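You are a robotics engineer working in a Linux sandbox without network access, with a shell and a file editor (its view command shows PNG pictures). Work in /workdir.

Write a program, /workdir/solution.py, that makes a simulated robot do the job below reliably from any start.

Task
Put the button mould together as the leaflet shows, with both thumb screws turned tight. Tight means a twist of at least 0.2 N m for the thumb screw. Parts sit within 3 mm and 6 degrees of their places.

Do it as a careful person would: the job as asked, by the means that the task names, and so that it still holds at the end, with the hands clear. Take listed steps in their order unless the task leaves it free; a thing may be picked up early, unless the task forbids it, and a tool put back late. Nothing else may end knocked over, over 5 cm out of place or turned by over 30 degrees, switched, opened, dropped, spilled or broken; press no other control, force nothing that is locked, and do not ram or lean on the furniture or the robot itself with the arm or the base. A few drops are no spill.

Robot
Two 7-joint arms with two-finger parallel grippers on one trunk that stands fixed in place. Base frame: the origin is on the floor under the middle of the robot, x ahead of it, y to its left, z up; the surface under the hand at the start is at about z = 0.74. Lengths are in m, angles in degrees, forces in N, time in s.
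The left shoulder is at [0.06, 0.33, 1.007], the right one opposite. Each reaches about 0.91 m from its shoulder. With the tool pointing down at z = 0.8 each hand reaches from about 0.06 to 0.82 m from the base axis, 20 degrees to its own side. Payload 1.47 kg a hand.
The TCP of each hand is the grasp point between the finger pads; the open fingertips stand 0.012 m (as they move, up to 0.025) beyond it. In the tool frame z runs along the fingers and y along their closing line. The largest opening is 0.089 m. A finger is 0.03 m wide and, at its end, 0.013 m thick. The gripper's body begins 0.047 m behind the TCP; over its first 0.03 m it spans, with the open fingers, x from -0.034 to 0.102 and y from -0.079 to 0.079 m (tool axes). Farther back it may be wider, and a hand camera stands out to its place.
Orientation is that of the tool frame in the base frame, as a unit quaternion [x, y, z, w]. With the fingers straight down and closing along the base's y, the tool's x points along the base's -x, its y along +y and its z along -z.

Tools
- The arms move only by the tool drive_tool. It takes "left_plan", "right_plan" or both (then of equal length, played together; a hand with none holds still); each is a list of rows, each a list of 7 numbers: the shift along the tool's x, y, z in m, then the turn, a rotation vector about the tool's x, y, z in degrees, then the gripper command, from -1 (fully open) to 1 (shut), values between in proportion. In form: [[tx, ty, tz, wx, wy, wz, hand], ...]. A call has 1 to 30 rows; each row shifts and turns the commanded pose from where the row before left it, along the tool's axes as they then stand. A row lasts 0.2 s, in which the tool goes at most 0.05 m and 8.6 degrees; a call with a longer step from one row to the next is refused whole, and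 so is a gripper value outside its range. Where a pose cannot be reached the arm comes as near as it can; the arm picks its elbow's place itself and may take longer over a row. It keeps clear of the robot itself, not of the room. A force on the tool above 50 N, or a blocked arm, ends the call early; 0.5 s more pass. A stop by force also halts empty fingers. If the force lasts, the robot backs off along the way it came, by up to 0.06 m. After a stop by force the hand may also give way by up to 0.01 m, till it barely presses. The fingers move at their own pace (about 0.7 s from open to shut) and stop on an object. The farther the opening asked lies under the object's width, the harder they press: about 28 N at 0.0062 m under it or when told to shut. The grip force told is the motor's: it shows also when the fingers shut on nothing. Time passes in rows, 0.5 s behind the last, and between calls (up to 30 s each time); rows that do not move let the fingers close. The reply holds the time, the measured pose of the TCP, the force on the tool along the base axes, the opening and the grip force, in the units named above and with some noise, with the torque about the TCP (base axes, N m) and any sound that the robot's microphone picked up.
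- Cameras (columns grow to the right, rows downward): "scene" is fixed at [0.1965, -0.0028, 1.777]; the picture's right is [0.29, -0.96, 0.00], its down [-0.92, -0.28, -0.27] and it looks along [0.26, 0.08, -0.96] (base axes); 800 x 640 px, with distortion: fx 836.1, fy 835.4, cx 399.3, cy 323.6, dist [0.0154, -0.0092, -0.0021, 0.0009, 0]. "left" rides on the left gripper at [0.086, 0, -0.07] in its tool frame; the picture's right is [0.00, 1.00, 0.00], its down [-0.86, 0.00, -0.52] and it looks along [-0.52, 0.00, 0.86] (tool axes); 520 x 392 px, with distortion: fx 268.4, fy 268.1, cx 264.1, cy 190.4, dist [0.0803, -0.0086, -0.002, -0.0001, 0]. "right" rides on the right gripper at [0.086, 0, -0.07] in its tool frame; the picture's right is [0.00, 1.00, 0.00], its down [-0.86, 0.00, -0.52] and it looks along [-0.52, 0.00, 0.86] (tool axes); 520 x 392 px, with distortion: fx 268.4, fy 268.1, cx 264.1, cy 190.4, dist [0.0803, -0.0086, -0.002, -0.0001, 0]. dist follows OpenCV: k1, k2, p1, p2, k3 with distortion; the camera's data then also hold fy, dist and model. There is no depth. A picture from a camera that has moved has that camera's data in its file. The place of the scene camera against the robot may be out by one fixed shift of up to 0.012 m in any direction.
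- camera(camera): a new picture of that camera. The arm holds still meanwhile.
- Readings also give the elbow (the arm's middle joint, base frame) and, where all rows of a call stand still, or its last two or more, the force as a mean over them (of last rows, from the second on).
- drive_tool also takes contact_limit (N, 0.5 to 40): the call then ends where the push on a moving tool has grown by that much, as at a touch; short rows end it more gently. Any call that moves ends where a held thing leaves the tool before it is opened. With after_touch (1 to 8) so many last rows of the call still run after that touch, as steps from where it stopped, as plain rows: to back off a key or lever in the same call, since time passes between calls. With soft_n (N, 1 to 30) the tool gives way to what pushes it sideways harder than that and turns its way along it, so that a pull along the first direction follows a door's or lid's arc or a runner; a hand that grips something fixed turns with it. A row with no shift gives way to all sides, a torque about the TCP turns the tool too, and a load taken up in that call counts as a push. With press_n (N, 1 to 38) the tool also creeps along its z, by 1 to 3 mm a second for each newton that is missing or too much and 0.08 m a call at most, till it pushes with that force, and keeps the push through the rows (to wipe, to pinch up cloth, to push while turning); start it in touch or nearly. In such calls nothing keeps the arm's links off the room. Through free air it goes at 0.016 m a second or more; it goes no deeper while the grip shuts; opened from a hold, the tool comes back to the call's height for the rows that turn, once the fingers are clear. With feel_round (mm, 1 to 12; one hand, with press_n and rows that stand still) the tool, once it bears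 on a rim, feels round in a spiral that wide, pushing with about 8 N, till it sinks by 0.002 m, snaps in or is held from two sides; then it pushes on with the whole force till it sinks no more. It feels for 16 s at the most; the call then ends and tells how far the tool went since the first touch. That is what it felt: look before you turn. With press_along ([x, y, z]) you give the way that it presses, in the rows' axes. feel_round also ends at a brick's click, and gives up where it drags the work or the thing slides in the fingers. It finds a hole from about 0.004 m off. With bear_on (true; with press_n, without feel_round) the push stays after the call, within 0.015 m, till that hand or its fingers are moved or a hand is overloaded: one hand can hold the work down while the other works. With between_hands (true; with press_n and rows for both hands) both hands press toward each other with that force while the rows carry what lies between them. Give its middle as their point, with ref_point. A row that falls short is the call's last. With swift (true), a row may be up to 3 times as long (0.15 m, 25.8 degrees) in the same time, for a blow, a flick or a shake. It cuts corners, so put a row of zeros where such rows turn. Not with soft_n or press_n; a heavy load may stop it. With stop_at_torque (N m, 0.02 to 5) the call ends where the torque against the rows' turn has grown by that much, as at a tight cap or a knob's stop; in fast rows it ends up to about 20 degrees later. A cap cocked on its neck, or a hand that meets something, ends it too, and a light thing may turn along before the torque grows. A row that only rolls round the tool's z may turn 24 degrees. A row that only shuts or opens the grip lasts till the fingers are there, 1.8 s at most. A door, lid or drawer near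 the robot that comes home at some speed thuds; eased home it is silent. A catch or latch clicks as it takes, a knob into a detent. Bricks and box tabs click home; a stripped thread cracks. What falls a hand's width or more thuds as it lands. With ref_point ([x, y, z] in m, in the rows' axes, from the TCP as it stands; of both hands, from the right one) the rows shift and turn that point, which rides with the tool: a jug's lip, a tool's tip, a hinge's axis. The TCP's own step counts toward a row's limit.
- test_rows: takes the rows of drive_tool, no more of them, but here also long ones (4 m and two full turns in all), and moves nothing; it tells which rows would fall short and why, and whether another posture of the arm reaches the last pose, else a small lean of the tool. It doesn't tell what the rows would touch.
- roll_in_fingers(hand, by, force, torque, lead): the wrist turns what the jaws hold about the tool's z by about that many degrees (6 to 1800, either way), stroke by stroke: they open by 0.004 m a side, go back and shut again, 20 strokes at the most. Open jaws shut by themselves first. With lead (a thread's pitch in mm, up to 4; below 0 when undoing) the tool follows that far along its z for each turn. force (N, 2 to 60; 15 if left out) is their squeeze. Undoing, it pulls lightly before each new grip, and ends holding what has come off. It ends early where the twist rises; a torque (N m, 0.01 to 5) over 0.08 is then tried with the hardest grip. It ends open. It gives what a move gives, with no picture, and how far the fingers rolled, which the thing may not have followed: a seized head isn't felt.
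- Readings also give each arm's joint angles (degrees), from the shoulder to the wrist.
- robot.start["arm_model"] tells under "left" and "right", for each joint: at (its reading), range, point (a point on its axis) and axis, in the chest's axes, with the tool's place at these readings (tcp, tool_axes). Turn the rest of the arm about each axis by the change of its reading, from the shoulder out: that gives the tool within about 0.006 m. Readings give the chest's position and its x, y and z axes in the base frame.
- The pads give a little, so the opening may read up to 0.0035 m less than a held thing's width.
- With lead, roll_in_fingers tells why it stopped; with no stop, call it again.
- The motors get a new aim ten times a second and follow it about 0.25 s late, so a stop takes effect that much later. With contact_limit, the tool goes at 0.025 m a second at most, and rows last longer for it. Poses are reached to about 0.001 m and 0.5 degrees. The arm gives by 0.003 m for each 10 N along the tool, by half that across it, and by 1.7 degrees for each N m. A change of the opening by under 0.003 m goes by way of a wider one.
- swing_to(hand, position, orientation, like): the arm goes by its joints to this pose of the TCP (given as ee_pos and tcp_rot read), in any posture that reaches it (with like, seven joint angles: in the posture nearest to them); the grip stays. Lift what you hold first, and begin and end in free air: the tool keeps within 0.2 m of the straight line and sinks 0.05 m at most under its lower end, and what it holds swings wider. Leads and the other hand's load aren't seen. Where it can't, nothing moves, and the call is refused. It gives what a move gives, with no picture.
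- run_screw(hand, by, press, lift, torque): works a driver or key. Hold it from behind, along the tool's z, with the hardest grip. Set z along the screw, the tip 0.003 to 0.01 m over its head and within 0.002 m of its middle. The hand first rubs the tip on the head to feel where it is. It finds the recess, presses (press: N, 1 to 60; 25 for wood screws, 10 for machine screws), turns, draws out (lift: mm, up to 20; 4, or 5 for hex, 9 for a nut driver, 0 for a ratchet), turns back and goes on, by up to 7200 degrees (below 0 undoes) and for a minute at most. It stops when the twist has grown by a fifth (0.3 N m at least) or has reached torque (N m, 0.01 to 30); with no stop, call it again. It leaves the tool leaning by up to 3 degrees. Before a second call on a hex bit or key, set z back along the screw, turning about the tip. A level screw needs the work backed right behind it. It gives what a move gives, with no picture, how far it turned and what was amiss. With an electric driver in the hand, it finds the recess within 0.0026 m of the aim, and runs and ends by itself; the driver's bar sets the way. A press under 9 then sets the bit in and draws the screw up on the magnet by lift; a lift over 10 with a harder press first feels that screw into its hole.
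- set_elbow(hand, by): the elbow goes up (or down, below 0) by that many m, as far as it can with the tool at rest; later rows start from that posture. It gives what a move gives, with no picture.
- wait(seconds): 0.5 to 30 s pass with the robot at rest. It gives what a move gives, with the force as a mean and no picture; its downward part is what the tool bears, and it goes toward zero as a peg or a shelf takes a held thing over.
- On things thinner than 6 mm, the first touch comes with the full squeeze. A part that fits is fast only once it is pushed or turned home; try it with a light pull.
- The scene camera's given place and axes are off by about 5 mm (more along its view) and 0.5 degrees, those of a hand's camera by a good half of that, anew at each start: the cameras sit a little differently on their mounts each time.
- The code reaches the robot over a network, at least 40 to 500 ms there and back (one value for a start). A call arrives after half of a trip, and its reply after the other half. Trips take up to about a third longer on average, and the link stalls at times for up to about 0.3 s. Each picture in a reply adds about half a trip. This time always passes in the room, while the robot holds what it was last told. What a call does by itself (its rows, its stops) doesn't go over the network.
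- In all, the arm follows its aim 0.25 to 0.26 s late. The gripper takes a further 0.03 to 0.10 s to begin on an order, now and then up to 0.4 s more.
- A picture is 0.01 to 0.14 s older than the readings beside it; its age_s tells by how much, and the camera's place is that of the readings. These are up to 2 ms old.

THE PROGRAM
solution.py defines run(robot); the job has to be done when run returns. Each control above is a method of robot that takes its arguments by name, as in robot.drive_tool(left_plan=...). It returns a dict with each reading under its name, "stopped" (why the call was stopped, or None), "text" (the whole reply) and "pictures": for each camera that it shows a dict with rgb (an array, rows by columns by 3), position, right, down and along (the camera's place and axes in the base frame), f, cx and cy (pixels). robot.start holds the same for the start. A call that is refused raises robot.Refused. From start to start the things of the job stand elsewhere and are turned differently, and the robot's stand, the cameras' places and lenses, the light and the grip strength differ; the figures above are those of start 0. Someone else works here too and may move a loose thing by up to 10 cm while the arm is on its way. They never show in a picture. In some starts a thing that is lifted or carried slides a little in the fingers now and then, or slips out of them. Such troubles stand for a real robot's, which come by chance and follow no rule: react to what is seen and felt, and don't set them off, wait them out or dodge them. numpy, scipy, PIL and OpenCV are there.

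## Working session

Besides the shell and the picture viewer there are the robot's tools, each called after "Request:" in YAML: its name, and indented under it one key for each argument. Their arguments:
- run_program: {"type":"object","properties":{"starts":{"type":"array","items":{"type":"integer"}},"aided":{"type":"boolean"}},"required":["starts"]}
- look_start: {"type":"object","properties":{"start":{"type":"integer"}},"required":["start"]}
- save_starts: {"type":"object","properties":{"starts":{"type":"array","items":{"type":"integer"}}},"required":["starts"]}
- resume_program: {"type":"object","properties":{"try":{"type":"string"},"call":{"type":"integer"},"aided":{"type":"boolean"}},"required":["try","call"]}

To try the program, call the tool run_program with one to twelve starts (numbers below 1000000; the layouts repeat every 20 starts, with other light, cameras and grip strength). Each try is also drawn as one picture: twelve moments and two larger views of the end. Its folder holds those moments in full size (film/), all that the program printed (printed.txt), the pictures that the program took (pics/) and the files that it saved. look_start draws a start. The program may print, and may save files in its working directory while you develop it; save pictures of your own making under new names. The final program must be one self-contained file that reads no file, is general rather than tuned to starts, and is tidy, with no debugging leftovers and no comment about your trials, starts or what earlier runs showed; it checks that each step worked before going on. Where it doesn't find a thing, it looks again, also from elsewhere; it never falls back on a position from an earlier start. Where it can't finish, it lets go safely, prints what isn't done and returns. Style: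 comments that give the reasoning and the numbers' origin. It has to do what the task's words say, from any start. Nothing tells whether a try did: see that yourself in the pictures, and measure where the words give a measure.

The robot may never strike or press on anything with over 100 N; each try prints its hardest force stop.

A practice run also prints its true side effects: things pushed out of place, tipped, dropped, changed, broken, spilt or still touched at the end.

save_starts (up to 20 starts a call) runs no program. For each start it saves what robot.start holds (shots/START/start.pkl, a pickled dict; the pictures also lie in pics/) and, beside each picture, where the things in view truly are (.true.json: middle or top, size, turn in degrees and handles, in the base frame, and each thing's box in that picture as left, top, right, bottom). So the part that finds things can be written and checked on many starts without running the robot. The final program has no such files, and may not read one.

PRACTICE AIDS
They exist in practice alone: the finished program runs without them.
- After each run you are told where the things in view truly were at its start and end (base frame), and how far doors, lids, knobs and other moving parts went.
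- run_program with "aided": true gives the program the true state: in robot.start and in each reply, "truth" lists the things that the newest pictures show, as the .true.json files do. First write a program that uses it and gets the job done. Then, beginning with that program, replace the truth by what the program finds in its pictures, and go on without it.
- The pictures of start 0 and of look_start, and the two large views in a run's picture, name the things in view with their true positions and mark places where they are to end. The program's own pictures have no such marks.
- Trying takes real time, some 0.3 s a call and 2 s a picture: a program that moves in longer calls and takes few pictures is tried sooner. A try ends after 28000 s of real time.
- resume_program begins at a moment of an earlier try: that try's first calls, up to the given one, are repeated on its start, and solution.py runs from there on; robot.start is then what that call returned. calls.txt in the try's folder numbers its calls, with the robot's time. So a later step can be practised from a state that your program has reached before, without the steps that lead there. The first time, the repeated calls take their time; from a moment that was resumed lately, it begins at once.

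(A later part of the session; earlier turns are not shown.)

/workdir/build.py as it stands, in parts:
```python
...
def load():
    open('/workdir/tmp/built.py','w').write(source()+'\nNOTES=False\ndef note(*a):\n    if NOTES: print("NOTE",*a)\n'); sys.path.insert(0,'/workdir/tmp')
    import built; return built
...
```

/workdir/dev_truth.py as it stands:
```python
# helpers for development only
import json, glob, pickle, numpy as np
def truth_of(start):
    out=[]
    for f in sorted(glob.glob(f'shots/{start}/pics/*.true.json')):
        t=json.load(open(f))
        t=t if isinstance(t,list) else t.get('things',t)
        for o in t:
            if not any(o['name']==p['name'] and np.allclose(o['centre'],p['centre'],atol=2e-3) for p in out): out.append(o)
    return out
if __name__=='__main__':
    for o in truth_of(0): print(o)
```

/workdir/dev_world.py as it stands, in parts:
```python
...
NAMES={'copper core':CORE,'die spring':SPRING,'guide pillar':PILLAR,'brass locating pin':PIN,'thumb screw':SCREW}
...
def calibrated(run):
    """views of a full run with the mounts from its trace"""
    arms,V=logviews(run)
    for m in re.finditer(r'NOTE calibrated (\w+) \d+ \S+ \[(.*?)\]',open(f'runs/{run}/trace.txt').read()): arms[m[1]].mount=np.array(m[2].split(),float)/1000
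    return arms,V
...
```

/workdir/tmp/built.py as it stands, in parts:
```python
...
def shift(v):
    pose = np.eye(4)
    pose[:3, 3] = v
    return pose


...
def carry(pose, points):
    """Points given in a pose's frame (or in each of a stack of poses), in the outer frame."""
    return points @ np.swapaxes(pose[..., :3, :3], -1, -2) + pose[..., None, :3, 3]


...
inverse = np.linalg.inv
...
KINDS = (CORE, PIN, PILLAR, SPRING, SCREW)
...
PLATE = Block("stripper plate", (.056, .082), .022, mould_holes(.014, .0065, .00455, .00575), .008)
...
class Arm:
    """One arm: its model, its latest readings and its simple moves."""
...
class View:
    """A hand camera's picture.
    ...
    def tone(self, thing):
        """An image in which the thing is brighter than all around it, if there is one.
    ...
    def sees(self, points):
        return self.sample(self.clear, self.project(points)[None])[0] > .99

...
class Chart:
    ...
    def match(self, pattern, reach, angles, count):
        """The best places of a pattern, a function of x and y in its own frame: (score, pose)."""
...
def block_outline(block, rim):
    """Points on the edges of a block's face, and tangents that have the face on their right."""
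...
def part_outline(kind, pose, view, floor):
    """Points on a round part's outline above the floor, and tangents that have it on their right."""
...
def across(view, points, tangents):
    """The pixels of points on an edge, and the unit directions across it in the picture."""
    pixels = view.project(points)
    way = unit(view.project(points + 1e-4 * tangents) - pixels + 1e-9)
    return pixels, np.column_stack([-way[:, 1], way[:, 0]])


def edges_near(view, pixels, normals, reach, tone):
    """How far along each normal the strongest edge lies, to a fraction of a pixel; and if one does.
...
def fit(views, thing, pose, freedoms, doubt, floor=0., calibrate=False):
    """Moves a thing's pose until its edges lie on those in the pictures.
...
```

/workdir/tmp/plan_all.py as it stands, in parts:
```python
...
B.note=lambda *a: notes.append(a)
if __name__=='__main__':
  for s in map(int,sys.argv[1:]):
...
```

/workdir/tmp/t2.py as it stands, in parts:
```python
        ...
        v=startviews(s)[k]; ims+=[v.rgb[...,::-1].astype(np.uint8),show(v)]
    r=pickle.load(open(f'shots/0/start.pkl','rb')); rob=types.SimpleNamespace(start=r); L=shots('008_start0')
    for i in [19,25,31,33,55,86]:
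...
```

```bash
cd /workdir; T=runs/014_start19/trace.txt; sed -n "385,432p" $T | cut -c1-180; cat tmp/pics.py; python3 tmp/pics.py tmp/a.png 014_start12:196,199,204,209,218,230
```

```text
  #298 swing_to left t=506.6 [420.6 236.5 929.5] F [0.5, 0.6, 0.0] o 0.0341 {} |  
  #299 camera left
NOTE check pillar [421.48 236.01 740.  ] [-0.09 -0.38  0.  ] 0.91
  #300 drive_tool left t=508.1 [421.4 233.6 850.9] F [-0.8, 0.7, 0.7] o 0.0341 {} |  
  #301 camera left
NOTE check pillar [421.39 235.63 740.  ] [ 0.55 -0.51  0.  ] 0.85
  #302 drive_tool left t=509.2 [422.5 236.  848. ] F [0.1, -0.5, 0.8] o 0.0341 {} |  
  #303 drive_tool left t=510.0 [422.6 235.8 848.2] F [0.2, -0.5, -0.4] o 0.0341 {} |  
  #304 drive_tool left t=510.8 [422.2 234.9 847.1] F [0.4, 0.0, 0.5] o 0.0341 {} |  
  #305 drive_tool left t=513.2 [422.5 235.9 805. ] F [0.9, -0.1, -0.3] o 0.0341 {'contact_limit': 8} |  
  #306 drive_tool left t=514.5 [422.4 236.  805.1] F [-0.2, -1.2, -0.3] o 0.012 {} |  
NOTE hold pillar [[-1.0, 0.0, -0.00037, -0.00073], [0.0, 1.0, 0.0, 0.0], [0.00037, 0.0, -1.0, 0.0651], [0.0, 0.0, 0.0, 1.0]]
  #307 camera left
  #308 drive_tool left t=515.8 [421.6 236.4 832.6] F [-0.9, -0.4, -1.6] o 0.0116 {} |  
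  #309 drive_tool left t=517.2 [420.9 236.1 931. ] F [-0.7, -0.8, -1.2] o 0.0116 {} |  
  #310 camera left
  #311 swing_to left t=519.2 [479.6 -76.3 929.3] F [0.2, -0.5, 0.0] o 0.0116 {} |  
  #312 drive_tool left t=520.5 [480.7 -74.9 859.7] F [0.2, -0.3, -0.2] o 0.0116 {} |  
  #313 drive_tool left t=521.3 [479.9 -74.6 860.2] F [0.4, 0.8, -0.1] o 0.0116 {} |  
  #314 camera left
  #315 drive_tool left t=522.8 [480.5 -75.  852.4] F [-0.5, -0.6, 0.3] o 0.0116 {'contact_limit': 5} | stopped in row 2 (left hand): the force on the tool changed by as much as was
NOTE left over [ 0.59  0.14 27.3 ]
  #316 drive_tool left t=540.0 [478.5 -73.8 849.7] F [1.8, -0.2, 1.4] o 0.012 {'press_n': 3, 'feel_round': 3} |  {'the left tool went since the first touch': [-0.0016, 0.0012, -0.0
NOTE left over [-1.41  1.34 24.6 ]
  #317 drive_tool left t=540.8 [479.6 -74.1 858.3] F [0.6, 0.7, -1.1] o 0.0116 {} |  
  #318 drive_tool left t=541.6 [480.6 -75.3 860. ] F [-0.1, 1.1, -0.1] o 0.0116 {} |  
  #319 drive_tool left t=542.4 [480.1 -75.7 860.5] F [-0.4, -0.5, -0.5] o 0.0116 {} |  
  #320 camera left
  #321 drive_tool left t=544.1 [479.5 -75.3 849.4] F [0.3, 0.3, -0.4] o 0.0116 {'contact_limit': 5} | stopped in row 3 (left hand): the force on the tool changed by as much as was 
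NOTE left over [-0.41 -0.16 24.3 ]
  #322 drive_tool left t=561.3 [481.9 -76.1 847.9] F [-0.8, 0.7, 3.0] o 0.012 {'press_n': 3, 'feel_round': 6} |  {'the left tool went since the first touch': [0.0022, -0.0006, -0.0
NOTE left over [ 1.99 -0.96 22.8 ]
  #323 drive_tool left t=562.9 [481.7 -75.6 928.6] F [0.9, -0.3, -1.4] o 0.012 {} |  
  #324 swing_to left t=565.4 [422.  235.8 930.6] F [-0.1, 0.4, -0.6] o 0.012 {} |  
  #325 drive_tool left t=566.8 [426.7 235.2 843.7] F [0.0, 0.8, 12.2] o 0.012 {} |  
  #326 drive_tool left t=567.6 [423.3 235.3 840.1] F [-0.9, 0.4, 13.1] o 0.012 {} |  
  #327 drive_tool left t=568.4 [423.3 236.  839.2] F [-0.5, 1.3, 13.7] o 0.0116 {} |  
  #328 drive_tool left t=569.2 [422.5 236.4 838.2] F [-0.4, 0.8, 14.0] o 0.0116 {} |  
  #329 camera left
  #330 drive_tool left t=570.7 [422.7 237.  829.9] F [-0.7, -0.6, -1.1] o 0.0116 {'contact_limit': 5} | stopped in row 2 (left hand): the force on the tool changed by as much as wa
NOTE left over [ 0.3  1.  24.8]
  #331 drive_tool left t=576.9 [422.7 238.3 810.6] F [0.5, 0.7, 0.2] o 0.0116 {'press_n': 3, 'feel_round': 3} | stopped in row 2 (left hand): it sank and bears again, or is held fr
NOTE left over [0.3 2.3 5.5]
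  #332 drive_tool left t=578.7 [421.5 238.8 810.8] F [0.0, 0.9, 0.5] o 0.0341 {} |  
  #333 drive_tool left t=579.9 [421.7 239.8 830.7] F [0.0, 0.5, 0.4] o 0.0341 {} |  
  #334 camera left
  #335 drive_tool left t=581.5 [420.9 239.7 930.4] F [0.1, -0.7, 0.6] o 0.0341 {} |  
NOTE TROUBLE the pillar stopped 23 mm short of its seat
"""pics.py out run:n run:n ... -> montage of logged pictures"""
import sys,pickle,cv2,numpy as np
out=sys.argv[1]; ims=[]; cache={}
cols=3
for a in sys.argv[2:]:
    run,ns=a.split(':'); 
    if run not in cache: cache[run]={e['n']:e for e in pickle.load(open(f'/workdir/runs/{run}/log.pkl','rb'))}
    for n in ns.split(','):
        e=cache[run][int(n)]; im=np.ascontiguousarray(e['reply']['pictures'][e['args']['camera']]['rgb'][...,::-1]); im=cv2.resize(im,(520,392))
        cv2.putText(im,f'{run} #{n}',(4,16),0,.5,(0,255,255),1); ims.append(im)
while len(ims)%cols: ims.append(0*ims[0])
cv2.imwrite(out,np.vstack([np.hstack(ims[i:i+cols]) for i in range(0,len(ims),cols)]))
```

View /workdir/tmp/a.png

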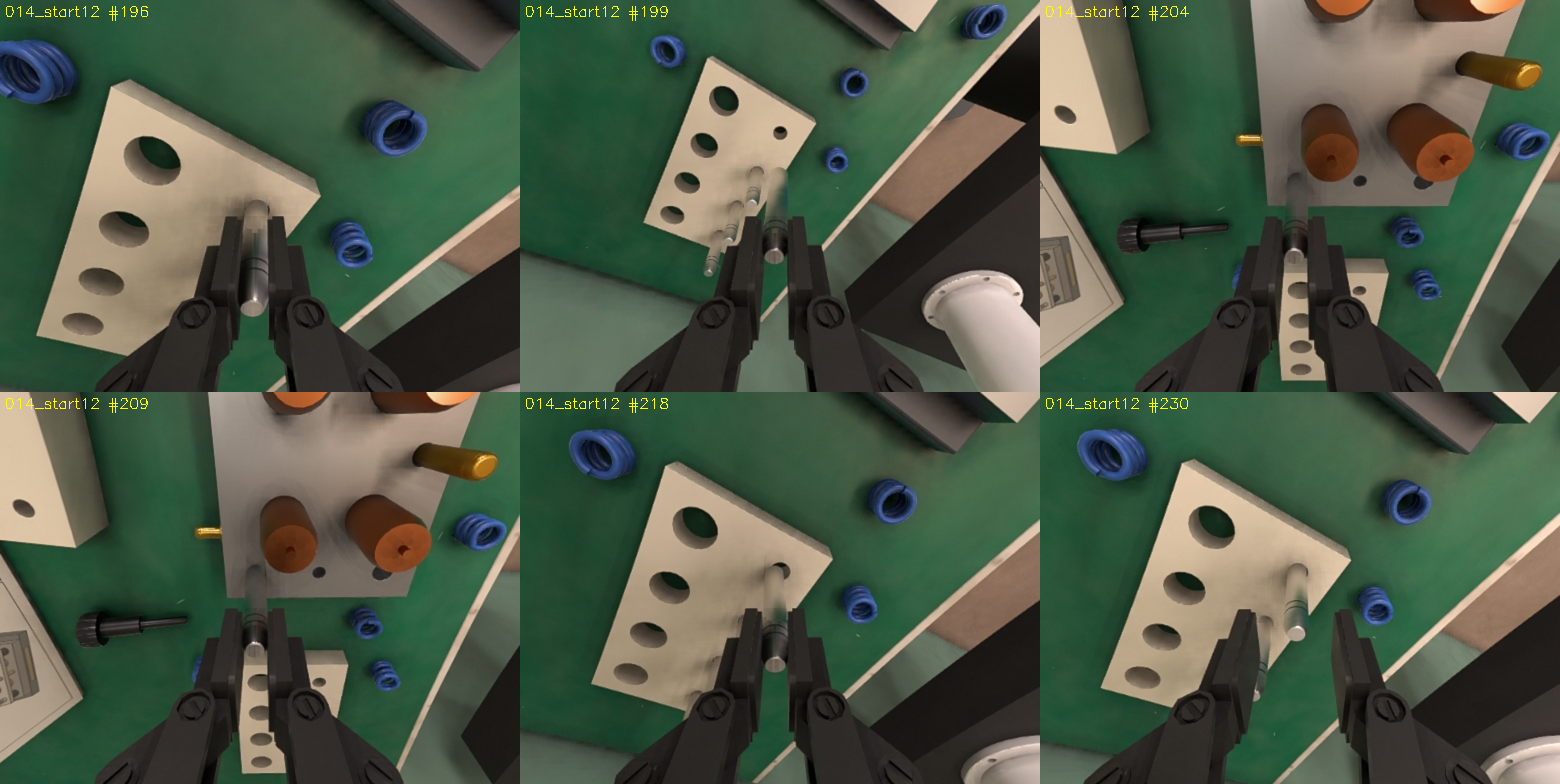

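```bash
cd /workdir; cat > tmp/mkheld.py <<'E'
import sys; sys.path.insert(0,'/workdir')
from dev_world import *
import ast
out=[]
BY={k.name:k for k in (*KINDS,PLATE)}
for run in sorted(os.listdir('runs')):
    if run[:3] not in sys.argv[1:]: continue
    arms,V=calibrated(run); V={v.n:v for v in V}; hold=None
    for line in open(f'runs/{run}/trace.txt'):
        m=re.match(r'NOTE hold (.*?) (\[\[.*)',line)
        if m: name,hold,k=m[1],np.array(ast.literal_eval(m[2])),0
        m=re.match(r'  #(\d+) camera',line)
        if m and hold is not None:
            v=V[int(m[1])]
            if v.rd[v.arm.side+'_gripper_force']<5: hold=None; continue
            k+=1
            if k==1: continue
            pose=v.tool@inverse(hold); thing=BY[name]
            mid=pose[:3,3]+(pose[:3,2]*(.0145 if thing is PLATE else thing.length/2))
            c=[o for o in v.truth if NAMES.get(o['name'],PLATE if o['name']=='stripper plate' else None) is thing]
            if not c: continue
            o=min(c,key=lambda o:np.linalg.norm(o['centre']-mid))
            out.append(dict(run=run,n=v.n,k=k,name=name,hold=hold,off=np.array(o['centre'])-mid,side=v.arm.side,mount=v.arm.mount,camera=v.arm.camera,rd=v.rd,pic=v.lens))
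pickle.dump(out,open('tmp/held.pkl','wb')); print(len(out))
for d in out:
    if np.linalg.norm(d['off'])>.004: print(d['run'],d['n'],d['k'],d['name'],np.round(d['off']*1000,1))
E
time python3 tmp/mkheld.py 013 014
```

```text
Traceback (most recent call last):
  File "/workdir/tmp/mkheld.py", line 18, in <module>
    pose=v.tool@inverse(hold); thing=BY[name]
                                     ~~^^^^^^
KeyError: '[-2.1  -0.44 -0.98]'

real	0m5.417s
user	0m4.491s
sys	0m0.983s
```

```bash
cd /workdir; time python3 tmp/mkheld.py 014
```

```text
412
014_start1 122 2 core [   4.2   -0.5 -125.5]
014_start1 401 3 stripper plate [ 0.2 -0.3 -5.3]
014_start12 199 2 pillar [  0.2  -0.9 -23.9]
014_start12 204 3 pillar [  0.1   0.4 -24.3]
014_start12 209 4 pillar [  0.1   0.7 -23.7]
014_start12 218 5 pillar [  1.1   0.9 -15.9]
014_start12 225 6 pillar [  0.   -0.7 -11.4]
014_start14 326 3 spring [-0.6 -1.7  4.7]
014_start19 74 2 core [  0.4   0.4 -12. ]
014_start19 80 3 core [ -0.5  -0.5 -13.7]
014_start19 87 4 core [  0.2   0.  -13.6]
014_start19 96 5 core [  1.    0.4 -13.9]
014_start19 310 2 pillar [ -0.    0.6 -26.9]
014_start19 314 3 pillar [  0.1   0.3 -27.1]
014_start19 320 4 pillar [ -0.1   0.6 -24.4]
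014_start19 329 5 pillar [  0.2   0.3 -15.1]
real	0m50.728s
user	0m43.830s
sys	0m5.680s
```

```bash
cd /workdir; cat > tmp/t32.py <<'E'
import sys; sys.path.insert(0,'/workdir')
from dev_world import *
import time, collections
D=pickle.load(open('tmp/held.pkl','rb')); BY={k.name:k for k in (*KINDS,PLATE)}
st=pickle.load(open('shots/0/start.pkl','rb'))
def view(d):
    rd=dict(st); arms={h:Arm(types.SimpleNamespace(start=st),rd,h) for h in('left','right')}; rd.update(d['rd'])
    a=arms[d['side']]; a.mount=d['mount']; a.camera=d['camera']
    return View(a,d['pic'],arms['right' if d['side']=='left' else 'left'])
def scan(v,thing,pose,slides):
    out=[]
    for s in slides:
        p=shift(-s*Z)@pose
        pts,tan=block_outline(thing,True) if thing is PLATE else part_outline(thing,p,v,0)
        seen=v.sees(carry(p,pts)) if len(pts) else []
        if np.sum(seen)<4: out.append((0,0)); continue
        px,nr=across(v,carry(p,pts[seen]),tan[seen]@p[:3,:3].T)
        off,found=edges_near(v,px,nr,1.5,v.tone(thing))
        out.append(((found&(abs(off)<1)).mean(),seen.sum()))
    return np.array(out)
if __name__=='__main__':
  res=collections.defaultdict(list)
  for d in D[::int(sys.argv[1])]+[d for d in D if abs(d['off'][2])>.004]:
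    if d['off'][2]<-.05: continue
    v=view(d); thing=BY[d['name']]; pose=v.tool@inverse(d['hold']); t=time.time()
    F=[fit([v],thing,shift(-s*Z)@pose,np.eye(6)[[0,1,2]],.003) for s in (0,.007,.014,.021,.028)]
    p,sc=max(F,key=lambda f:f[1])
    err=((p-pose)[:3,3]-d['off'])*1000
    res[d['name']].append((*err,sc))
    if abs(err[2])>4 or abs(d['off'][2])>.004: print(d['run'],d['n'],d['k'],d['name'],np.round(d['off']*1000,1),np.round(err,1),[(round(float((f[0]-pose)[2,3]*1000)),round(float(f[1]),2)) for f in F],round(time.time()-t,2))
  for k,r in res.items(): r=np.array(r); print(k,len(r),np.median(r,0),np.percentile(abs(r),90,axis=0),r[:,3].min())
E
time python3 tmp/t32.py 3
```

```text
014_start1 207 3 pillar [ 0.3 -1.  -0.2] [ -0.3  -1.6 -11.7] [(1, 0.63), (-5, 0.42), (-12, 0.67), (-24, 0.64), (-29, 0.54)] 0.79
014_start11 263 2 spring [-0.1 -0.6 -0.4] [-4.2 -2.2 -5.7] [(-6, 0.76), (-11, 0.26), (-21, 0.29), (-25, 0.33), (-23, 0.11)] 0.89
014_start11 421 2 thumb screw [ 0.  -0.3  1. ] [-1.1 -0.2 -5.4] [(-1, 0.56), (-4, 0.61), (-13, 0.46), (-22, 0.35), (-22, 0.35)] 0.79
014_start12 204 3 pillar [  0.1   0.4 -24.3] [-0.2 -7.9  6.7] [(3, 0.33), (-3, 0.48), (-10, 0.52), (-19, 0.38), (-18, 0.61)] 0.66
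014_start12 225 6 pillar [  0.   -0.7 -11.4] [ 0.7 -1.5  3. ] [(-2, 0.38), (-8, 0.62), (-8, 0.62), (-22, 0.53), (-32, 0.39)] 0.56
014_start12 411 3 spring [0.4 1.4 0.1] [-0.3 -5.2 -6.5] [(-6, 0.71), (-12, 0.68), (-8, 0.28), (-14, 0.19), (-29, 0.13)] 0.59
014_start14 256 3 pillar [ 0.2 -1.2 -0.7] [ -0.3  -0.  -13.2] [(0, 0.64), (-10, 0.44), (-14, 0.67), (-24, 0.53), (-28, 0.57)] 0.7
014_start14 404 2 spring [ 1.5 -0.8  0.9] [-3.9  3.2  4.2] [(5, 0.74), (-10, 0.13), (-15, 0.29), (-17, 0.08), (-26, 0.09)] 0.86
014_start15 231 3 pillar [-0.7 -0.9  0.7] [  0.8   1.  -15.1] [(1, 0.57), (-1, 0.58), (-14, 0.69), (-28, 0.65), (-29, 0.48)] 0.58
014_start15 310 3 pillar [-0.2 -0.2 -0.4] [  0.2  -2.1 -10.4] [(1, 0.55), (-1, 0.6), (-11, 0.68), (-23, 0.61), (-24, 0.38)] 0.46
014_start16 212 3 pillar [ 0.7 -1.1  0.6] [  0.3  -1.3 -12.2] [(1, 0.61), (0, 0.56), (-12, 0.66), (-22, 0.57), (-28, 0.44)] 0.86
014_start17 343 2 spring [ 0.2 -0.1  0.6] [-5.3 -0.8 -4.8] [(-4, 1.0), (-13, 0.25), (-15, 0.3), (-22, 0.2), (-27, 0.23)] 0.94
014_start17 377 3 spring [-0.2 -0.4  0.3] [ 1.9  6.4 -8.2] [(0, 0.54), (-8, 0.74), (-13, 0.26), (-20, 0.1), (-30, 0.2)] 0.79
014_start18 177 3 locating pin [-0.5 -0.9  0.4] [ -0.4   4.1 -23. ] [(-4, 0.58), (-17, 0.61), (-15, 0.64), (-23, 0.69), (-42, 0.61)] 0.89
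014_start18 220 2 pillar [ 0.2 -0.2 -0.3] [-11.6  21.8 -43.3] [(0, 0.62), (-13, 0.36), (-29, 0.5), (-44, 0.64), (-46, 0.47)] 1.05
014_start19 87 4 core [  0.2   0.  -13.6] [ 0.6 -0.5  0.7] [(6, 0.32), (-13, 0.9), (-13, 0.9), (-23, 0.55), (-32, 0.31)] 0.95
014_start19 314 3 pillar [  0.1   0.3 -27.1] [-0.5 -1.7  9.6] [(1, 0.62), (-18, 0.8), (-18, 0.78), (-22, 0.73), (-30, 0.72)] 0.88
014_start19 389 3 pillar [ 0.2 -0.1 -0.1] [ -2.1   2.6 -22. ] [(1, 0.82), (-8, 0.46), (-10, 0.65), (-22, 0.87), (-29, 0.6)] 0.89
014_start22 195 3 pillar [-0.4 -0.8  0.5] [  4.    5.7 -26.4] [(0, 0.59), (-10, 0.56), (-14, 0.61), (-26, 0.62), (-28, 0.53)] 0.86
014_start22 276 3 pillar [ 0.3  0.3 -0.1] [  0.   -2.  -12.6] [(0, 0.6), (-1, 0.64), (-13, 0.75), (-23, 0.49), (-28, 0.5)] 0.82
014_start22 359 3 spring [-0.6  1.2  0.4] [-0.9  3.5 -4.7] [(-4, 0.88), (-10, 0.08), (-12, 0.12), (-22, 0.14), (-25, 0.09)] 1.05
014_start6 193 2 pillar [ 0.5 -0.2 -0.2] [-11.4  23.4 -40.3] [(0, 0.58), (-15, 0.51), (-28, 0.44), (-40, 0.61), (-47, 0.52)] 0.86
014_start6 228 3 pillar [-0.4  0.3  0.4] [ -2.    2.1 -21.8] [(0, 0.77), (-4, 0.49), (-12, 0.76), (-21, 0.79), (-29, 0.46)] 0.76
014_start6 291 3 spring [ 0.   0.2 -0.2] [ 0.1 -6.9 -8. ] [(-8, 0.74), (-9, 0.22), (-1, 0.13), (-20, 0.17), (-35, 0.08)] 0.89
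014_start9 334 2 spring [-0.2  0.1  0.5] [  1.7   1.2 -23.1] [(0, 0.0), (-7, 0.0), (-16, 0.11), (-22, 0.07), (-23, 0.15)] 0.36
014_start1 401 3 stripper plate [ 0.2 -0.3 -5.3] [-1.2  0.1  0.7] [(-5, 0.78), (-5, 0.78), (-12, 0.1), (-21, 0.03), (-28, 0.03)] 0.51
014_start12 199 2 pillar [  0.2  -0.9 -23.9] [-1.3  1.6 -1.8] [(1, 0.62), (-6, 0.45), (-13, 0.54), (-26, 0.73), (-26, 0.73)] 0.5
014_start12 204 3 pillar [  0.1   0.4 -24.3] [-0.2 -7.9  6.7] [(3, 0.33), (-3, 0.48), (-10, 0.52), (-19, 0.38), (-18, 0.61)] 0.52
014_start12 209 4 pillar [  0.1   0.7 -23.7] [ 0.3 -8.1  0.2] [(4, 0.42), (-3, 0.54), (-10, 0.51), (-21, 0.39), (-23, 0.6)] 0.51
014_start12 218 5 pillar [  1.1   0.9 -15.9] [-0.4  1.6 -1.5] [(-9, 0.46), (-12, 0.53), (-17, 0.7), (-28, 0.6), (-36, 0.47)] 0.57
014_start12 225 6 pillar [  0.   -0.7 -11.4] [ 0.7 -1.5  3. ] [(-2, 0.38), (-8, 0.62), (-8, 0.62), (-22, 0.53), (-32, 0.39)] 0.58
014_start14 326 3 spring [-0.6 -1.7  4.7] [-1.1 -3.3  3.5] [(8, 0.93), (-4, 0.35), (-11, 0.45), (-21, 0.22), (-35, 0.15)] 0.55
014_start19 74 2 core [  0.4   0.4 -12. ] [-1.8  0.9 -0.8] [(-1, 0.41), (-3, 0.48), (-13, 0.82), (-25, 0.39), (-37, 0.25)] 0.56
014_start19 80 3 core [ -0.5  -0.5 -13.7] [-0.4  1.6 -0.9] [(4, 0.38), (-15, 0.93), (-15, 0.93), (-23, 0.66), (-28, 0.37)] 0.54
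014_start19 87 4 core [  0.2   0.  -13.6] [ 0.6 -0.5  0.7] [(6, 0.32), (-13, 0.9), (-13, 0.9), (-23, 0.55), (-32, 0.31)] 0.56
014_start19 96 5 core [  1.    0.4 -13.9] [-0.  -0.5  1.2] [(6, 0.32), (-11, 0.68), (-13, 0.74), (-18, 0.64), (-32, 0.31)] 0.52
014_start19 310 2 pillar [ -0.    0.6 -26.9] [-0.2 -1.  -0.7] [(1, 0.48), (-8, 0.74), (-15, 0.71), (-17, 0.62), (-28, 0.97)] 0.81
014_start19 314 3 pillar [  0.1   0.3 -27.1] [-0.5 -1.7  9.6] [(1, 0.62), (-18, 0.8), (-18, 0.78), (-22, 0.73), (-30, 0.72)] 0.66
014_start19 320 4 pillar [ -0.1   0.6 -24.4] [-0.2 -0.9  6.2] [(1, 0.64), (-6, 0.64), (-18, 0.79), (-18, 0.79), (-32, 0.7)] 0.71
014_start19 329 5 pillar [  0.2   0.3 -15.1] [-1.1  1.2  0.9] [(-1, 0.76), (-5, 0.74), (-14, 0.83), (-24, 0.76), (-31, 0.6)] 0.56
core 37 [-0.73  0.45 -0.51  0.89] [1.49 1.46 1.33 0.95] 0.6481481481481481
locating pin 9 [-0.24 -1.69 -1.42  0.96] [0.7  2.84 7.38 0.97] 0.6923076923076923
pillar 42 [-0.28  0.19 -0.52  0.74] [ 1.96  7.72 21.11  0.9 ] 0.5952380952380952
spring 34 [-0.31 -0.63 -0.3   0.88] [3.35 3.85 6.23 1.  ] 0.14583333333333334
stripper plate 11 [-0.07  0.11  0.35  0.97] [1.02 0.54 0.96 0.98] 0.780952380952381
thumb screw 19 [-0.25 -0.19 -0.13  0.67] [1.73 1.78 2.96 0.76] 0.5824175824175825
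real	2m4.773s
user	2m2.867s
sys	0m0.661s
```

```bash
cd /workdir; cat > tmp/t33.py <<'E'
import sys,glob,re,collections,numpy as np
S=collections.defaultdict(list)
for f in sorted(sum((glob.glob(f'/workdir/runs/{r}*/trace.txt') for r in sys.argv[1:]),[])):
    name=None; seq=[]
    for l in open(f):
        m=re.match(r'NOTE hold (.*?) \[\[',l)
        if m: name=m[1]; seq=[]; S[name].append((f.split('/')[-2],seq))
        m=re.match(r'NOTE left over \[(.*)\]',l)
        if m and name: seq.append(round(float(m[1].split()[2]),1))
for k,v in S.items():
    print(k,len(v),'direct',sum(len(s)==1 for _,s in v),'max direct',max([s[0] for _,s in v if len(s)==1]+[0]))
    print('   ',[(r[9:],s) for r,s in v if len(s)!=1])
E
python3 tmp/t33.py 014; grep -h "NOTE seat" runs/014*/trace.txt | awk '{print $3,$4, $NF}' | python3 -c "
import sys,collections,numpy as np
d=collections.defaultdict(list)
for l in sys.stdin:
    p=l.split(); d[p[0]+(p[1] if p[1].isdigit() else '')].append(float(p[-1]))
for k,v in d.items(): print(k,len(v),np.round(np.percentile(v,[0,10,50,100]),2))"; grep -h "NOTE seat" runs/014*/trace.txt | grep -E "screw|plate" | head -70
```

```text
core 50 direct 36 max direct 2.1
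    [('1', [19.0, 0.5]), ('1', [18.2, 0.2]), ('1', []), ('1', [18.4, 0.3]), ('11', [19.3, -0.1]), ('12', [18.3, 0.0]), ('12', [18.4, 0.3]), ('14', [18.7, 0.4]), ('15', [18.4, 0.1]), ('17', [18.1, 0.3]), ('17', [18.5, 0.4]), ('19', [14.1, 17.1, 13.9, 13.9, 14.0]), ('19', [18.1, 0.3]), ('9', [18.3, -0.4])]
locating pin 13 direct 12 max direct 0.2
    [('19', [])]
pillar 50 direct 38 max direct 1.2
    [('1', [20.0, 0.1]), ('12', [24.6, 23.6, 23.8, 22.8, 28.6, 11.2, 28.3, 11.3]), ('12', [19.7, 0.3]), ('14', [19.5, 0.4]), ('15', [18.5, -0.0]), ('15', [18.3, -0.1]), ('16', [18.0, 0.1]), ('17', [19.6, 0.7]), ('18', [18.4, -0.1]), ('19', [19.7, -0.2]), ('19', [27.3, 24.6, 24.3, 22.8, 24.8, 5.5]), ('22', [19.8, -0.1])]
spring 48 direct 47 max direct 0.4
    [('14', [8.3, -4.7])]
stripper plate 12 direct 11 max direct 0.3
    [('1', [5.4, 5.2])]
thumb screw 31 direct 28 max direct 0.3
    [('12', [28.4, -0.2]), ('16', [31.1, 0.9]), ('22', [29.1, -1.1])]
core1 48 [0.2  0.51 0.87 0.99]
core3 9 [0.8  0.89 0.97 0.98]
locating 12 [0.55 0.6  0.81 0.9 ]
pillar1 48 [0.21 0.43 0.7  0.94]
pillar3 10 [0.83 0.83 0.84 0.89]
spring1 48 [0.16 0.23 0.53 0.88]
spring3 25 [0.76 0.84 0.87 0.9 ]
stripper 24 [0.59 0.62 0.69 0.78]
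thumb 60 [0.15 0.55 0.69 0.8 ]
NOTE seat stripper plate 1 [ 0.16 -0.45  0.44] 0.2 0.75
NOTE seat thumb screw 1 [ 0.   0.  -3.3] 0.0 0.72
NOTE seat thumb screw 3 [ 0.22  0.39 -1.15] 0.0 0.66
NOTE seat thumb screw 1 [ 0.    0.   -8.03] 0.0 0.8
NOTE seat thumb screw 3 [-0.45  0.16 -1.41] 0.0 0.74
NOTE seat stripper plate 3 [ 0.38 -0.44  0.85] 0.1 0.62
NOTE seat thumb screw 3 [-0.34 -0.29  0.44] 0.0 0.69
NOTE seat thumb screw 3 [-0.27 -0.17 -0.38] 0.0 0.69
NOTE seat stripper plate 1 [0.54 0.47 0.59] 0.1 0.75
NOTE seat thumb screw 1 [ 0.   0.  -1.1] 0.0 0.63
NOTE seat thumb screw 1 [ 0.    0.   -0.81] 0.0 0.51
NOTE seat thumb screw 3 [ 0.16  0.18 -1.65] 0.0 0.8
NOTE seat stripper plate 3 [-0.18  0.08  0.16] 0.1 0.65
NOTE seat thumb screw 3 [ 0.21 -0.35 -0.  ] 0.0 0.76
NOTE seat thumb screw 3 [ 0.03  0.23 -0.81] 0.0 0.76
NOTE seat stripper plate 1 [-0.37  0.38  0.55] 0.1 0.76
NOTE seat thumb screw 3 [-2.3  -1.97  0.13] 0.0 0.15
NOTE seat thumb screw 1 [ 0.    0.   -1.27] 0.0 0.6
NOTE seat thumb screw 3 [ 1.01  2.34 -0.42] 0.0 0.15
NOTE seat thumb screw 1 [ 0.   0.  -1.1] 0.0 0.62
NOTE seat stripper plate 3 [0.22 0.5  0.18] 0.1 0.65
NOTE seat thumb screw 3 [ 0.02 -0.2  -0.02] 0.0 0.71
NOTE seat thumb screw 3 [ 0.05  0.34 -1.23] 0.0 0.72
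NOTE seat stripper plate 1 [-0.08  0.52  0.75] 0.1 0.75
NOTE seat thumb screw 1 [ 0.    0.   -1.99] 0.0 0.69
NOTE seat thumb screw 1 [ 0.    0.   -0.07] 0.0 0.66
NOTE seat stripper plate 3 [-0.31  0.47 -0.1 ] 0.3 0.63
NOTE seat thumb screw 3 [ 0.03 -0.68 -0.64] 0.0 0.68
NOTE seat thumb screw 3 [ 0.12  0.63 -1.16] 0.0 0.74
NOTE seat stripper plate 1 [-0.09  0.6   0.91] 0.2 0.76
NOTE seat thumb screw 1 [ 0.    0.   -0.25] 0.0 0.71
NOTE seat thumb screw 1 [ 0.    0.   -0.09] 0.0 0.62
NOTE seat stripper plate 3 [0.2  0.32 0.82] 0.2 0.62
NOTE seat thumb screw 3 [ 0.57 -0.53  0.4 ] 0.0 0.68
NOTE seat thumb screw 3 [ 0.    0.16 -0.32] 0.0 0.64
NOTE seat stripper plate 1 [ 0.91 -0.31  0.87] 0.7 0.75
NOTE seat thumb screw 1 [ 0.    0.   -0.79] 0.0 0.65
NOTE seat thumb screw 1 [ 0.    0.   -0.52] 0.0 0.47
NOTE seat thumb screw 3 [ 0.2  -0.36 -0.85] 0.0 0.63
NOTE seat stripper plate 3 [0.42 0.33 0.51] 0.3 0.62
NOTE seat thumb screw 3 [ 0.3   0.09 -0.55] 0.0 0.66
NOTE seat thumb screw 3 [ 0.07  0.07 -0.98] 0.0 0.63
NOTE seat stripper plate 1 [-0.24 -0.18  0.35] 0.1 0.75
NOTE seat thumb screw 1 [ 0.    0.   -1.73] 0.0 0.58
NOTE seat thumb screw 1 [ 0.    0.   -0.85] 0.0 0.72
NOTE seat stripper plate 3 [ 0.11 -0.18  0.18] 0.2 0.63
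NOTE seat thumb screw 3 [ 0.12 -1.11 -0.42] 0.0 0.78
NOTE seat thumb screw 3 [ 0.29  0.09 -0.89] 0.0 0.72
NOTE seat stripper plate 1 [ 0.71 -0.07  0.44] 0.2 0.76
NOTE seat thumb screw 1 [ 0.    0.   -3.48] 0.0 0.57
NOTE seat thumb screw 3 [ 0.07  0.05 -2.01] 0.0 0.73
NOTE seat thumb screw 1 [ 0.    0.   -0.81] 0.0 0.53
NOTE seat thumb screw 3 [ 0.    0.22 -1.54] 0.0 0.72
NOTE seat stripper plate 3 [0.43 0.38 0.25] 0.2 0.64
NOTE seat thumb screw 3 [-0.15 -0.24 -0.93] 0.0 0.73
NOTE seat thumb screw 3 [-0.3   0.34 -0.66] 0.0 0.72
NOTE seat stripper plate 1 [-0.5  -0.22  0.13] 0.1 0.78
NOTE seat thumb screw 1 [ 0.    0.   -3.52] 0.0 0.75
NOTE seat thumb screw 3 [ 0.11  0.01 -1.42] 0.0 0.72
NOTE seat thumb screw 1 [ 0.    0.   -3.34] 0.0 0.72
NOTE seat thumb screw 3 [ 0.1   0.1  -1.78] 0.0 0.75
NOTE seat stripper plate 3 [ 0.   -0.41  0.08] 0.3 0.64
NOTE seat thumb screw 3 [ 0.08 -0.48 -0.69] 0.0 0.67
NOTE seat thumb screw 3 [ 0.03  0.08 -0.93] 0.0 0.74
NOTE seat stripper plate 1 [0.22 1.04 0.2 ] 0.2 0.74
NOTE seat thumb screw 1 [ 0.   0.  -1.3] 0.0 0.56
NOTE seat thumb screw 1 [ 0.    0.   -1.51] 0.0 0.56
NOTE seat stripper plate 3 [0.39 0.71 0.1 ] 0.2 0.59
NOTE seat thumb screw 3 [-0.14 -0.22  0.31] 0.0 0.66
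NOTE seat thumb screw 3 [ 0.05  0.35 -0.58] 0.0 0.68
```

```bash
cd /workdir; T=runs/014_start12/trace.txt; grep -n "NOTE thumb screw\|NOTE stock" $T | cut -c1-420; T=runs/014_start14/trace.txt; n=$(grep -n "#326 " $T | cut -d: -f1); sed -n "$((n-22)),$((n+12))p" $T | cut -c1-200; grep -n "camera" runs/014_start12/trace.txt | head -30 | awk '{printf "%s ",$2}'
```

```text
48:NOTE thumb screw (False,) [([340.0, 532.0], 0.4), ([337.0, 532.0], 0.36), ([580.0, 171.0], 0.87), ([577.0, 170.0], 0.41), ([586.0, 102.0], 0.85), ([588.0, 107.0], 0.39), ([421.0, 533.0], 0.29), ([417.0, 533.0], 0.3), ([563.0, 532.0], 0.35), ([567.0, 531.0], 0.25), ([456.0, 530.0], 0.21), ([453.0, 532.0], 0.33)]
49:NOTE stock {'base': [440.0, 40.0], 'stripper plate': [507.0, -202.0], 'pillar rack': [450.0, 310.0], 'pin block': [596.0, 18.0]} [0, 0, 0, 0, 0]
314:NOTE thumb screw (False,) [([341.0, 533.0], 0.39), ([338.0, 533.0], 0.36), ([581.0, 172.0], 0.91), ([577.0, 170.0], 0.38), ([581.0, 534.0], 0.29), ([580.0, 531.0], 0.32), ([420.0, 532.0], 0.31), ([417.0, 532.0], 0.31), ([605.0, 531.0], 0.33), ([602.0, 531.0], 0.29), ([469.0, 532.0], 0.37), ([472.0, 532.0], 0.31)]
315:NOTE stock {'base': [440.0, 40.0], 'stripper plate': [507.0, -201.0], 'pillar rack': [450.0, 308.0], 'pin block': [596.0, 17.0]} [0, 0, 0, 0, 1]
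343:NOTE thumb screw (False,) [([341.0, 533.0], 0.39), ([338.0, 533.0], 0.35), ([581.0, 172.0], 0.91), ([584.0, 173.0], 0.37), ([592.0, 533.0], 0.3), ([595.0, 533.0], 0.31), ([859.0, 532.0], 0.29), ([863.0, 531.0], 0.27), ([502.0, 532.0], 0.36), ([505.0, 532.0], 0.33), ([479.0, 532.0], 0.32), ([477.0, 532.0], 0.3)]
344:NOTE stock {'base': [440.0, 40.0], 'stripper plate': [507.0, -202.0], 'pillar rack': [450.0, 308.0], 'pin block': [596.0, 17.0]} [0, 0, 0, 0, 1]
693:NOTE thumb screw (False,) [([341.0, 533.0], 0.36), ([336.0, 533.0], 0.34), ([416.0, 533.0], 0.3), ([419.0, 533.0], 0.35), ([566.0, 532.0], 0.35), ([569.0, 532.0], 0.3), ([449.0, 533.0], 0.35), ([453.0, 533.0], 0.32), ([401.0, -130.0], 0.83), ([403.0, -131.0], 0.31), ([593.0, 532.0], 0.28), ([597.0, 532.0], 0.31)]
694:NOTE stock {'base': [440.0, 40.0], 'stripper plate': [440.0, 40.0], 'pillar rack': [448.0, 307.0], 'pin block': [596.0, 18.0]} [0, 0, 0, 0, 0]
NOTE plan spring left [(0, 0.4, 43), (0, 0.8, 29)]
  #308 drive_tool left t=445.0 [ 300.2  300.9 1080.4] F [-0.5, 0.6, -0.1] o 0.0435 {} |  
  #309 swing_to right t=446.8 [ 330.7 -420.  1080. ] F [0.8, 0.3, 0.0] o 0.0889 {} |  
  #310 swing_to left t=448.7 [460.6 118.6 894.9] F [-0.3, 0.0, 0.2] o 0.0435 {} |  
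  #311 camera left
NOTE check spring [460.98 118.77 740.  ] [-0.8  -0.12  0.  ] 1.0
  #312 drive_tool left t=450.3 [461.2 116.1 793.6] F [-0.3, -0.2, 0.2] o 0.0435 {} |  
  #313 camera left
NOTE check spring [460.18 118.65 740.  ] [0.86 0.09 0.  ] 0.98
  #314 drive_tool left t=451.3 [460.5 118.9 793.6] F [-0.5, 0.1, -0.2] o 0.0435 {} |  
  #315 drive_tool left t=452.7 [462.6 119.7 772.2] F [0.4, -0.3, 0.2] o 0.0435 {'contact_limit': 8} |  
  #316 drive_tool left t=453.9 [462.2 119.9 772.1] F [-0.7, -0.1, -0.2] o 0.0207 {} |  
NOTE hold spring [[-1.0, 0.0, 0.00282, 0.00116], [0.0, 1.0, 0.0, 0.0], [-0.00282, 0.0, -1.0, 0.0321], [0.0, 0.0, 0.0, 1.0]]
  #317 camera left
  #318 drive_tool left t=454.9 [462.1 121.1 781.9] F [0.7, -0.2, -1.0] o 0.0207 {} |  
  #319 drive_tool left t=456.4 [460.7 120.4 896.8] F [0.1, 0.0, -0.6] o 0.0202 {} |  
  #320 camera left
  #321 swing_to left t=457.6 [429.8  56.2 910.9] F [-0.2, -0.4, 0.1] o 0.0202 {} |  
  #322 drive_tool left t=458.5 [429.3  58.3 883.4] F [-0.4, -0.4, -0.1] o 0.0202 {} |  
  #323 drive_tool left t=459.2 [430.7  57.  883.3] F [-0.2, -0.2, 0.4] o 0.0202 {} |  
  #324 drive_tool left t=460.0 [430.6  56.8 882.2] F [0.3, 0.4, 0.7] o 0.0202 {} |  
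  #325 drive_tool left t=460.7 [429.9  57.8 883.4] F [0.2, 1.0, 0.0] o 0.0202 {} |  
  #326 camera left
  #327 drive_tool left t=464.3 [431.8  56.5 820.4] F [-1.0, 2.6, 0.5] o 0.0202 {'contact_limit': 5} | stopped in row 8 (left hand): the force on the tool changed by as much as was asked; the commanded
NOTE left over [ 1.59 -0.88  8.3 ]
  #328 drive_tool left t=468.2 [431.3  57.9 807.4] F [-0.4, 0.7, 0.0] o 0.0202 {'press_n': 3, 'feel_round': 3} | stopped in row 2 (left hand): it sank and bears again, or is held from two sides; the c
NOTE left over [ 1.09  0.52 -4.7 ]
  #329 drive_tool left t=469.2 [431.4  57.8 807.4] F [0.7, -0.6, -0.3] o 0.0287 {} |  
  #330 drive_tool left t=470.3 [431.2  57.1 826.3] F [0.5, -0.7, 0.4] o 0.0287 {} |  
  #331 camera left
  #332 drive_tool left t=471.6 [430.9  58.3 911.1] F [-0.2, 1.1, 0.4] o 0.0287 {} |  
NOTE seat spring 1 [ 0.    0.   -0.88] 0.0 0.56
NOTE plan spring left [(0, 1.2, 43), (0, 1.3, 29)]
  #333 drive_tool left t=476.3 [431.3  57.9 911. ] F [-0.2, 1.0, 0.1] o 0.0428 {} |  
  #334 swing_to left t=478.1 [308.6 231.3 895.9] F [-0.3, 0.4, 0.3] o 0.0428 {} |  
#5 #7 #10 #12 #14 #16 #18 #21 #23 #25 #27 #29 #32 #34 #36 #38 #41 #43 #49 #52 #58 #62 #66 #68 #72 #75 #81 #85 #90 #92 
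```

```bash
cd /workdir; cat > tmp/t34.py <<'E'
import sys,glob,pickle,collections,numpy as np
from scipy.spatial.transform import Rotation as R
G=collections.defaultdict(list)
for f in sorted(sum((glob.glob(f'/workdir/runs/{r}*/log.pkl') for r in sys.argv[1:]),[])):
    L=pickle.load(open(f,'rb')); rd=dict(L[0]['reply']); prev=None
    for e in L[1:]:
        r=e['reply']
        if e['name']=='camera': continue
        if e['name']=='drive_tool':
            h='left' if 'left_plan' in e['args'] else 'right'; rows=np.array(e['args'][h+'_plan'])
            rot=R.from_quat(rd[h+'_tcp_rot']); way=rot.apply(rows[:,:3].sum(0))
            err=np.array(r[h+'_ee_pos'])-rd[h+'_ee_pos']-way
            if 'contact_limit' in e['args'] and not r['stopped'] and e['args']['contact_limit']==8:
                G[prev,'lat>1' if np.hypot(*way[:2])>.001 else 'lat<1'].append(err*1000)
            prev='long' if way[2]<-.015 else 'small'
        else: prev='swing'
        rd.update({k:v for k,v in r.items() if k.startswith(('left_','right_'))})
for k,v in G.items():
    v=np.array(v); d=np.hypot(v[:,0],v[:,1]); print(k,len(v),v.mean(0).round(2),v.std(0).round(2),np.percentile(d,[50,90]).round(2))
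E
python3 tmp/t34.py 013 014
```

```text
('small', 'lat<1') 346 [-0.15 -0.1  -0.03] [0.81 0.83 0.85] [0.95 1.76]
('long', 'lat<1') 62 [ 0.08  0.   -0.03] [0.66 0.65 0.68] [0.72 1.4 ]
('small', 'lat>1') 9 [ 0.15  0.27 -0.01] [0.67 0.96 0.65] [1.14 1.67]
```

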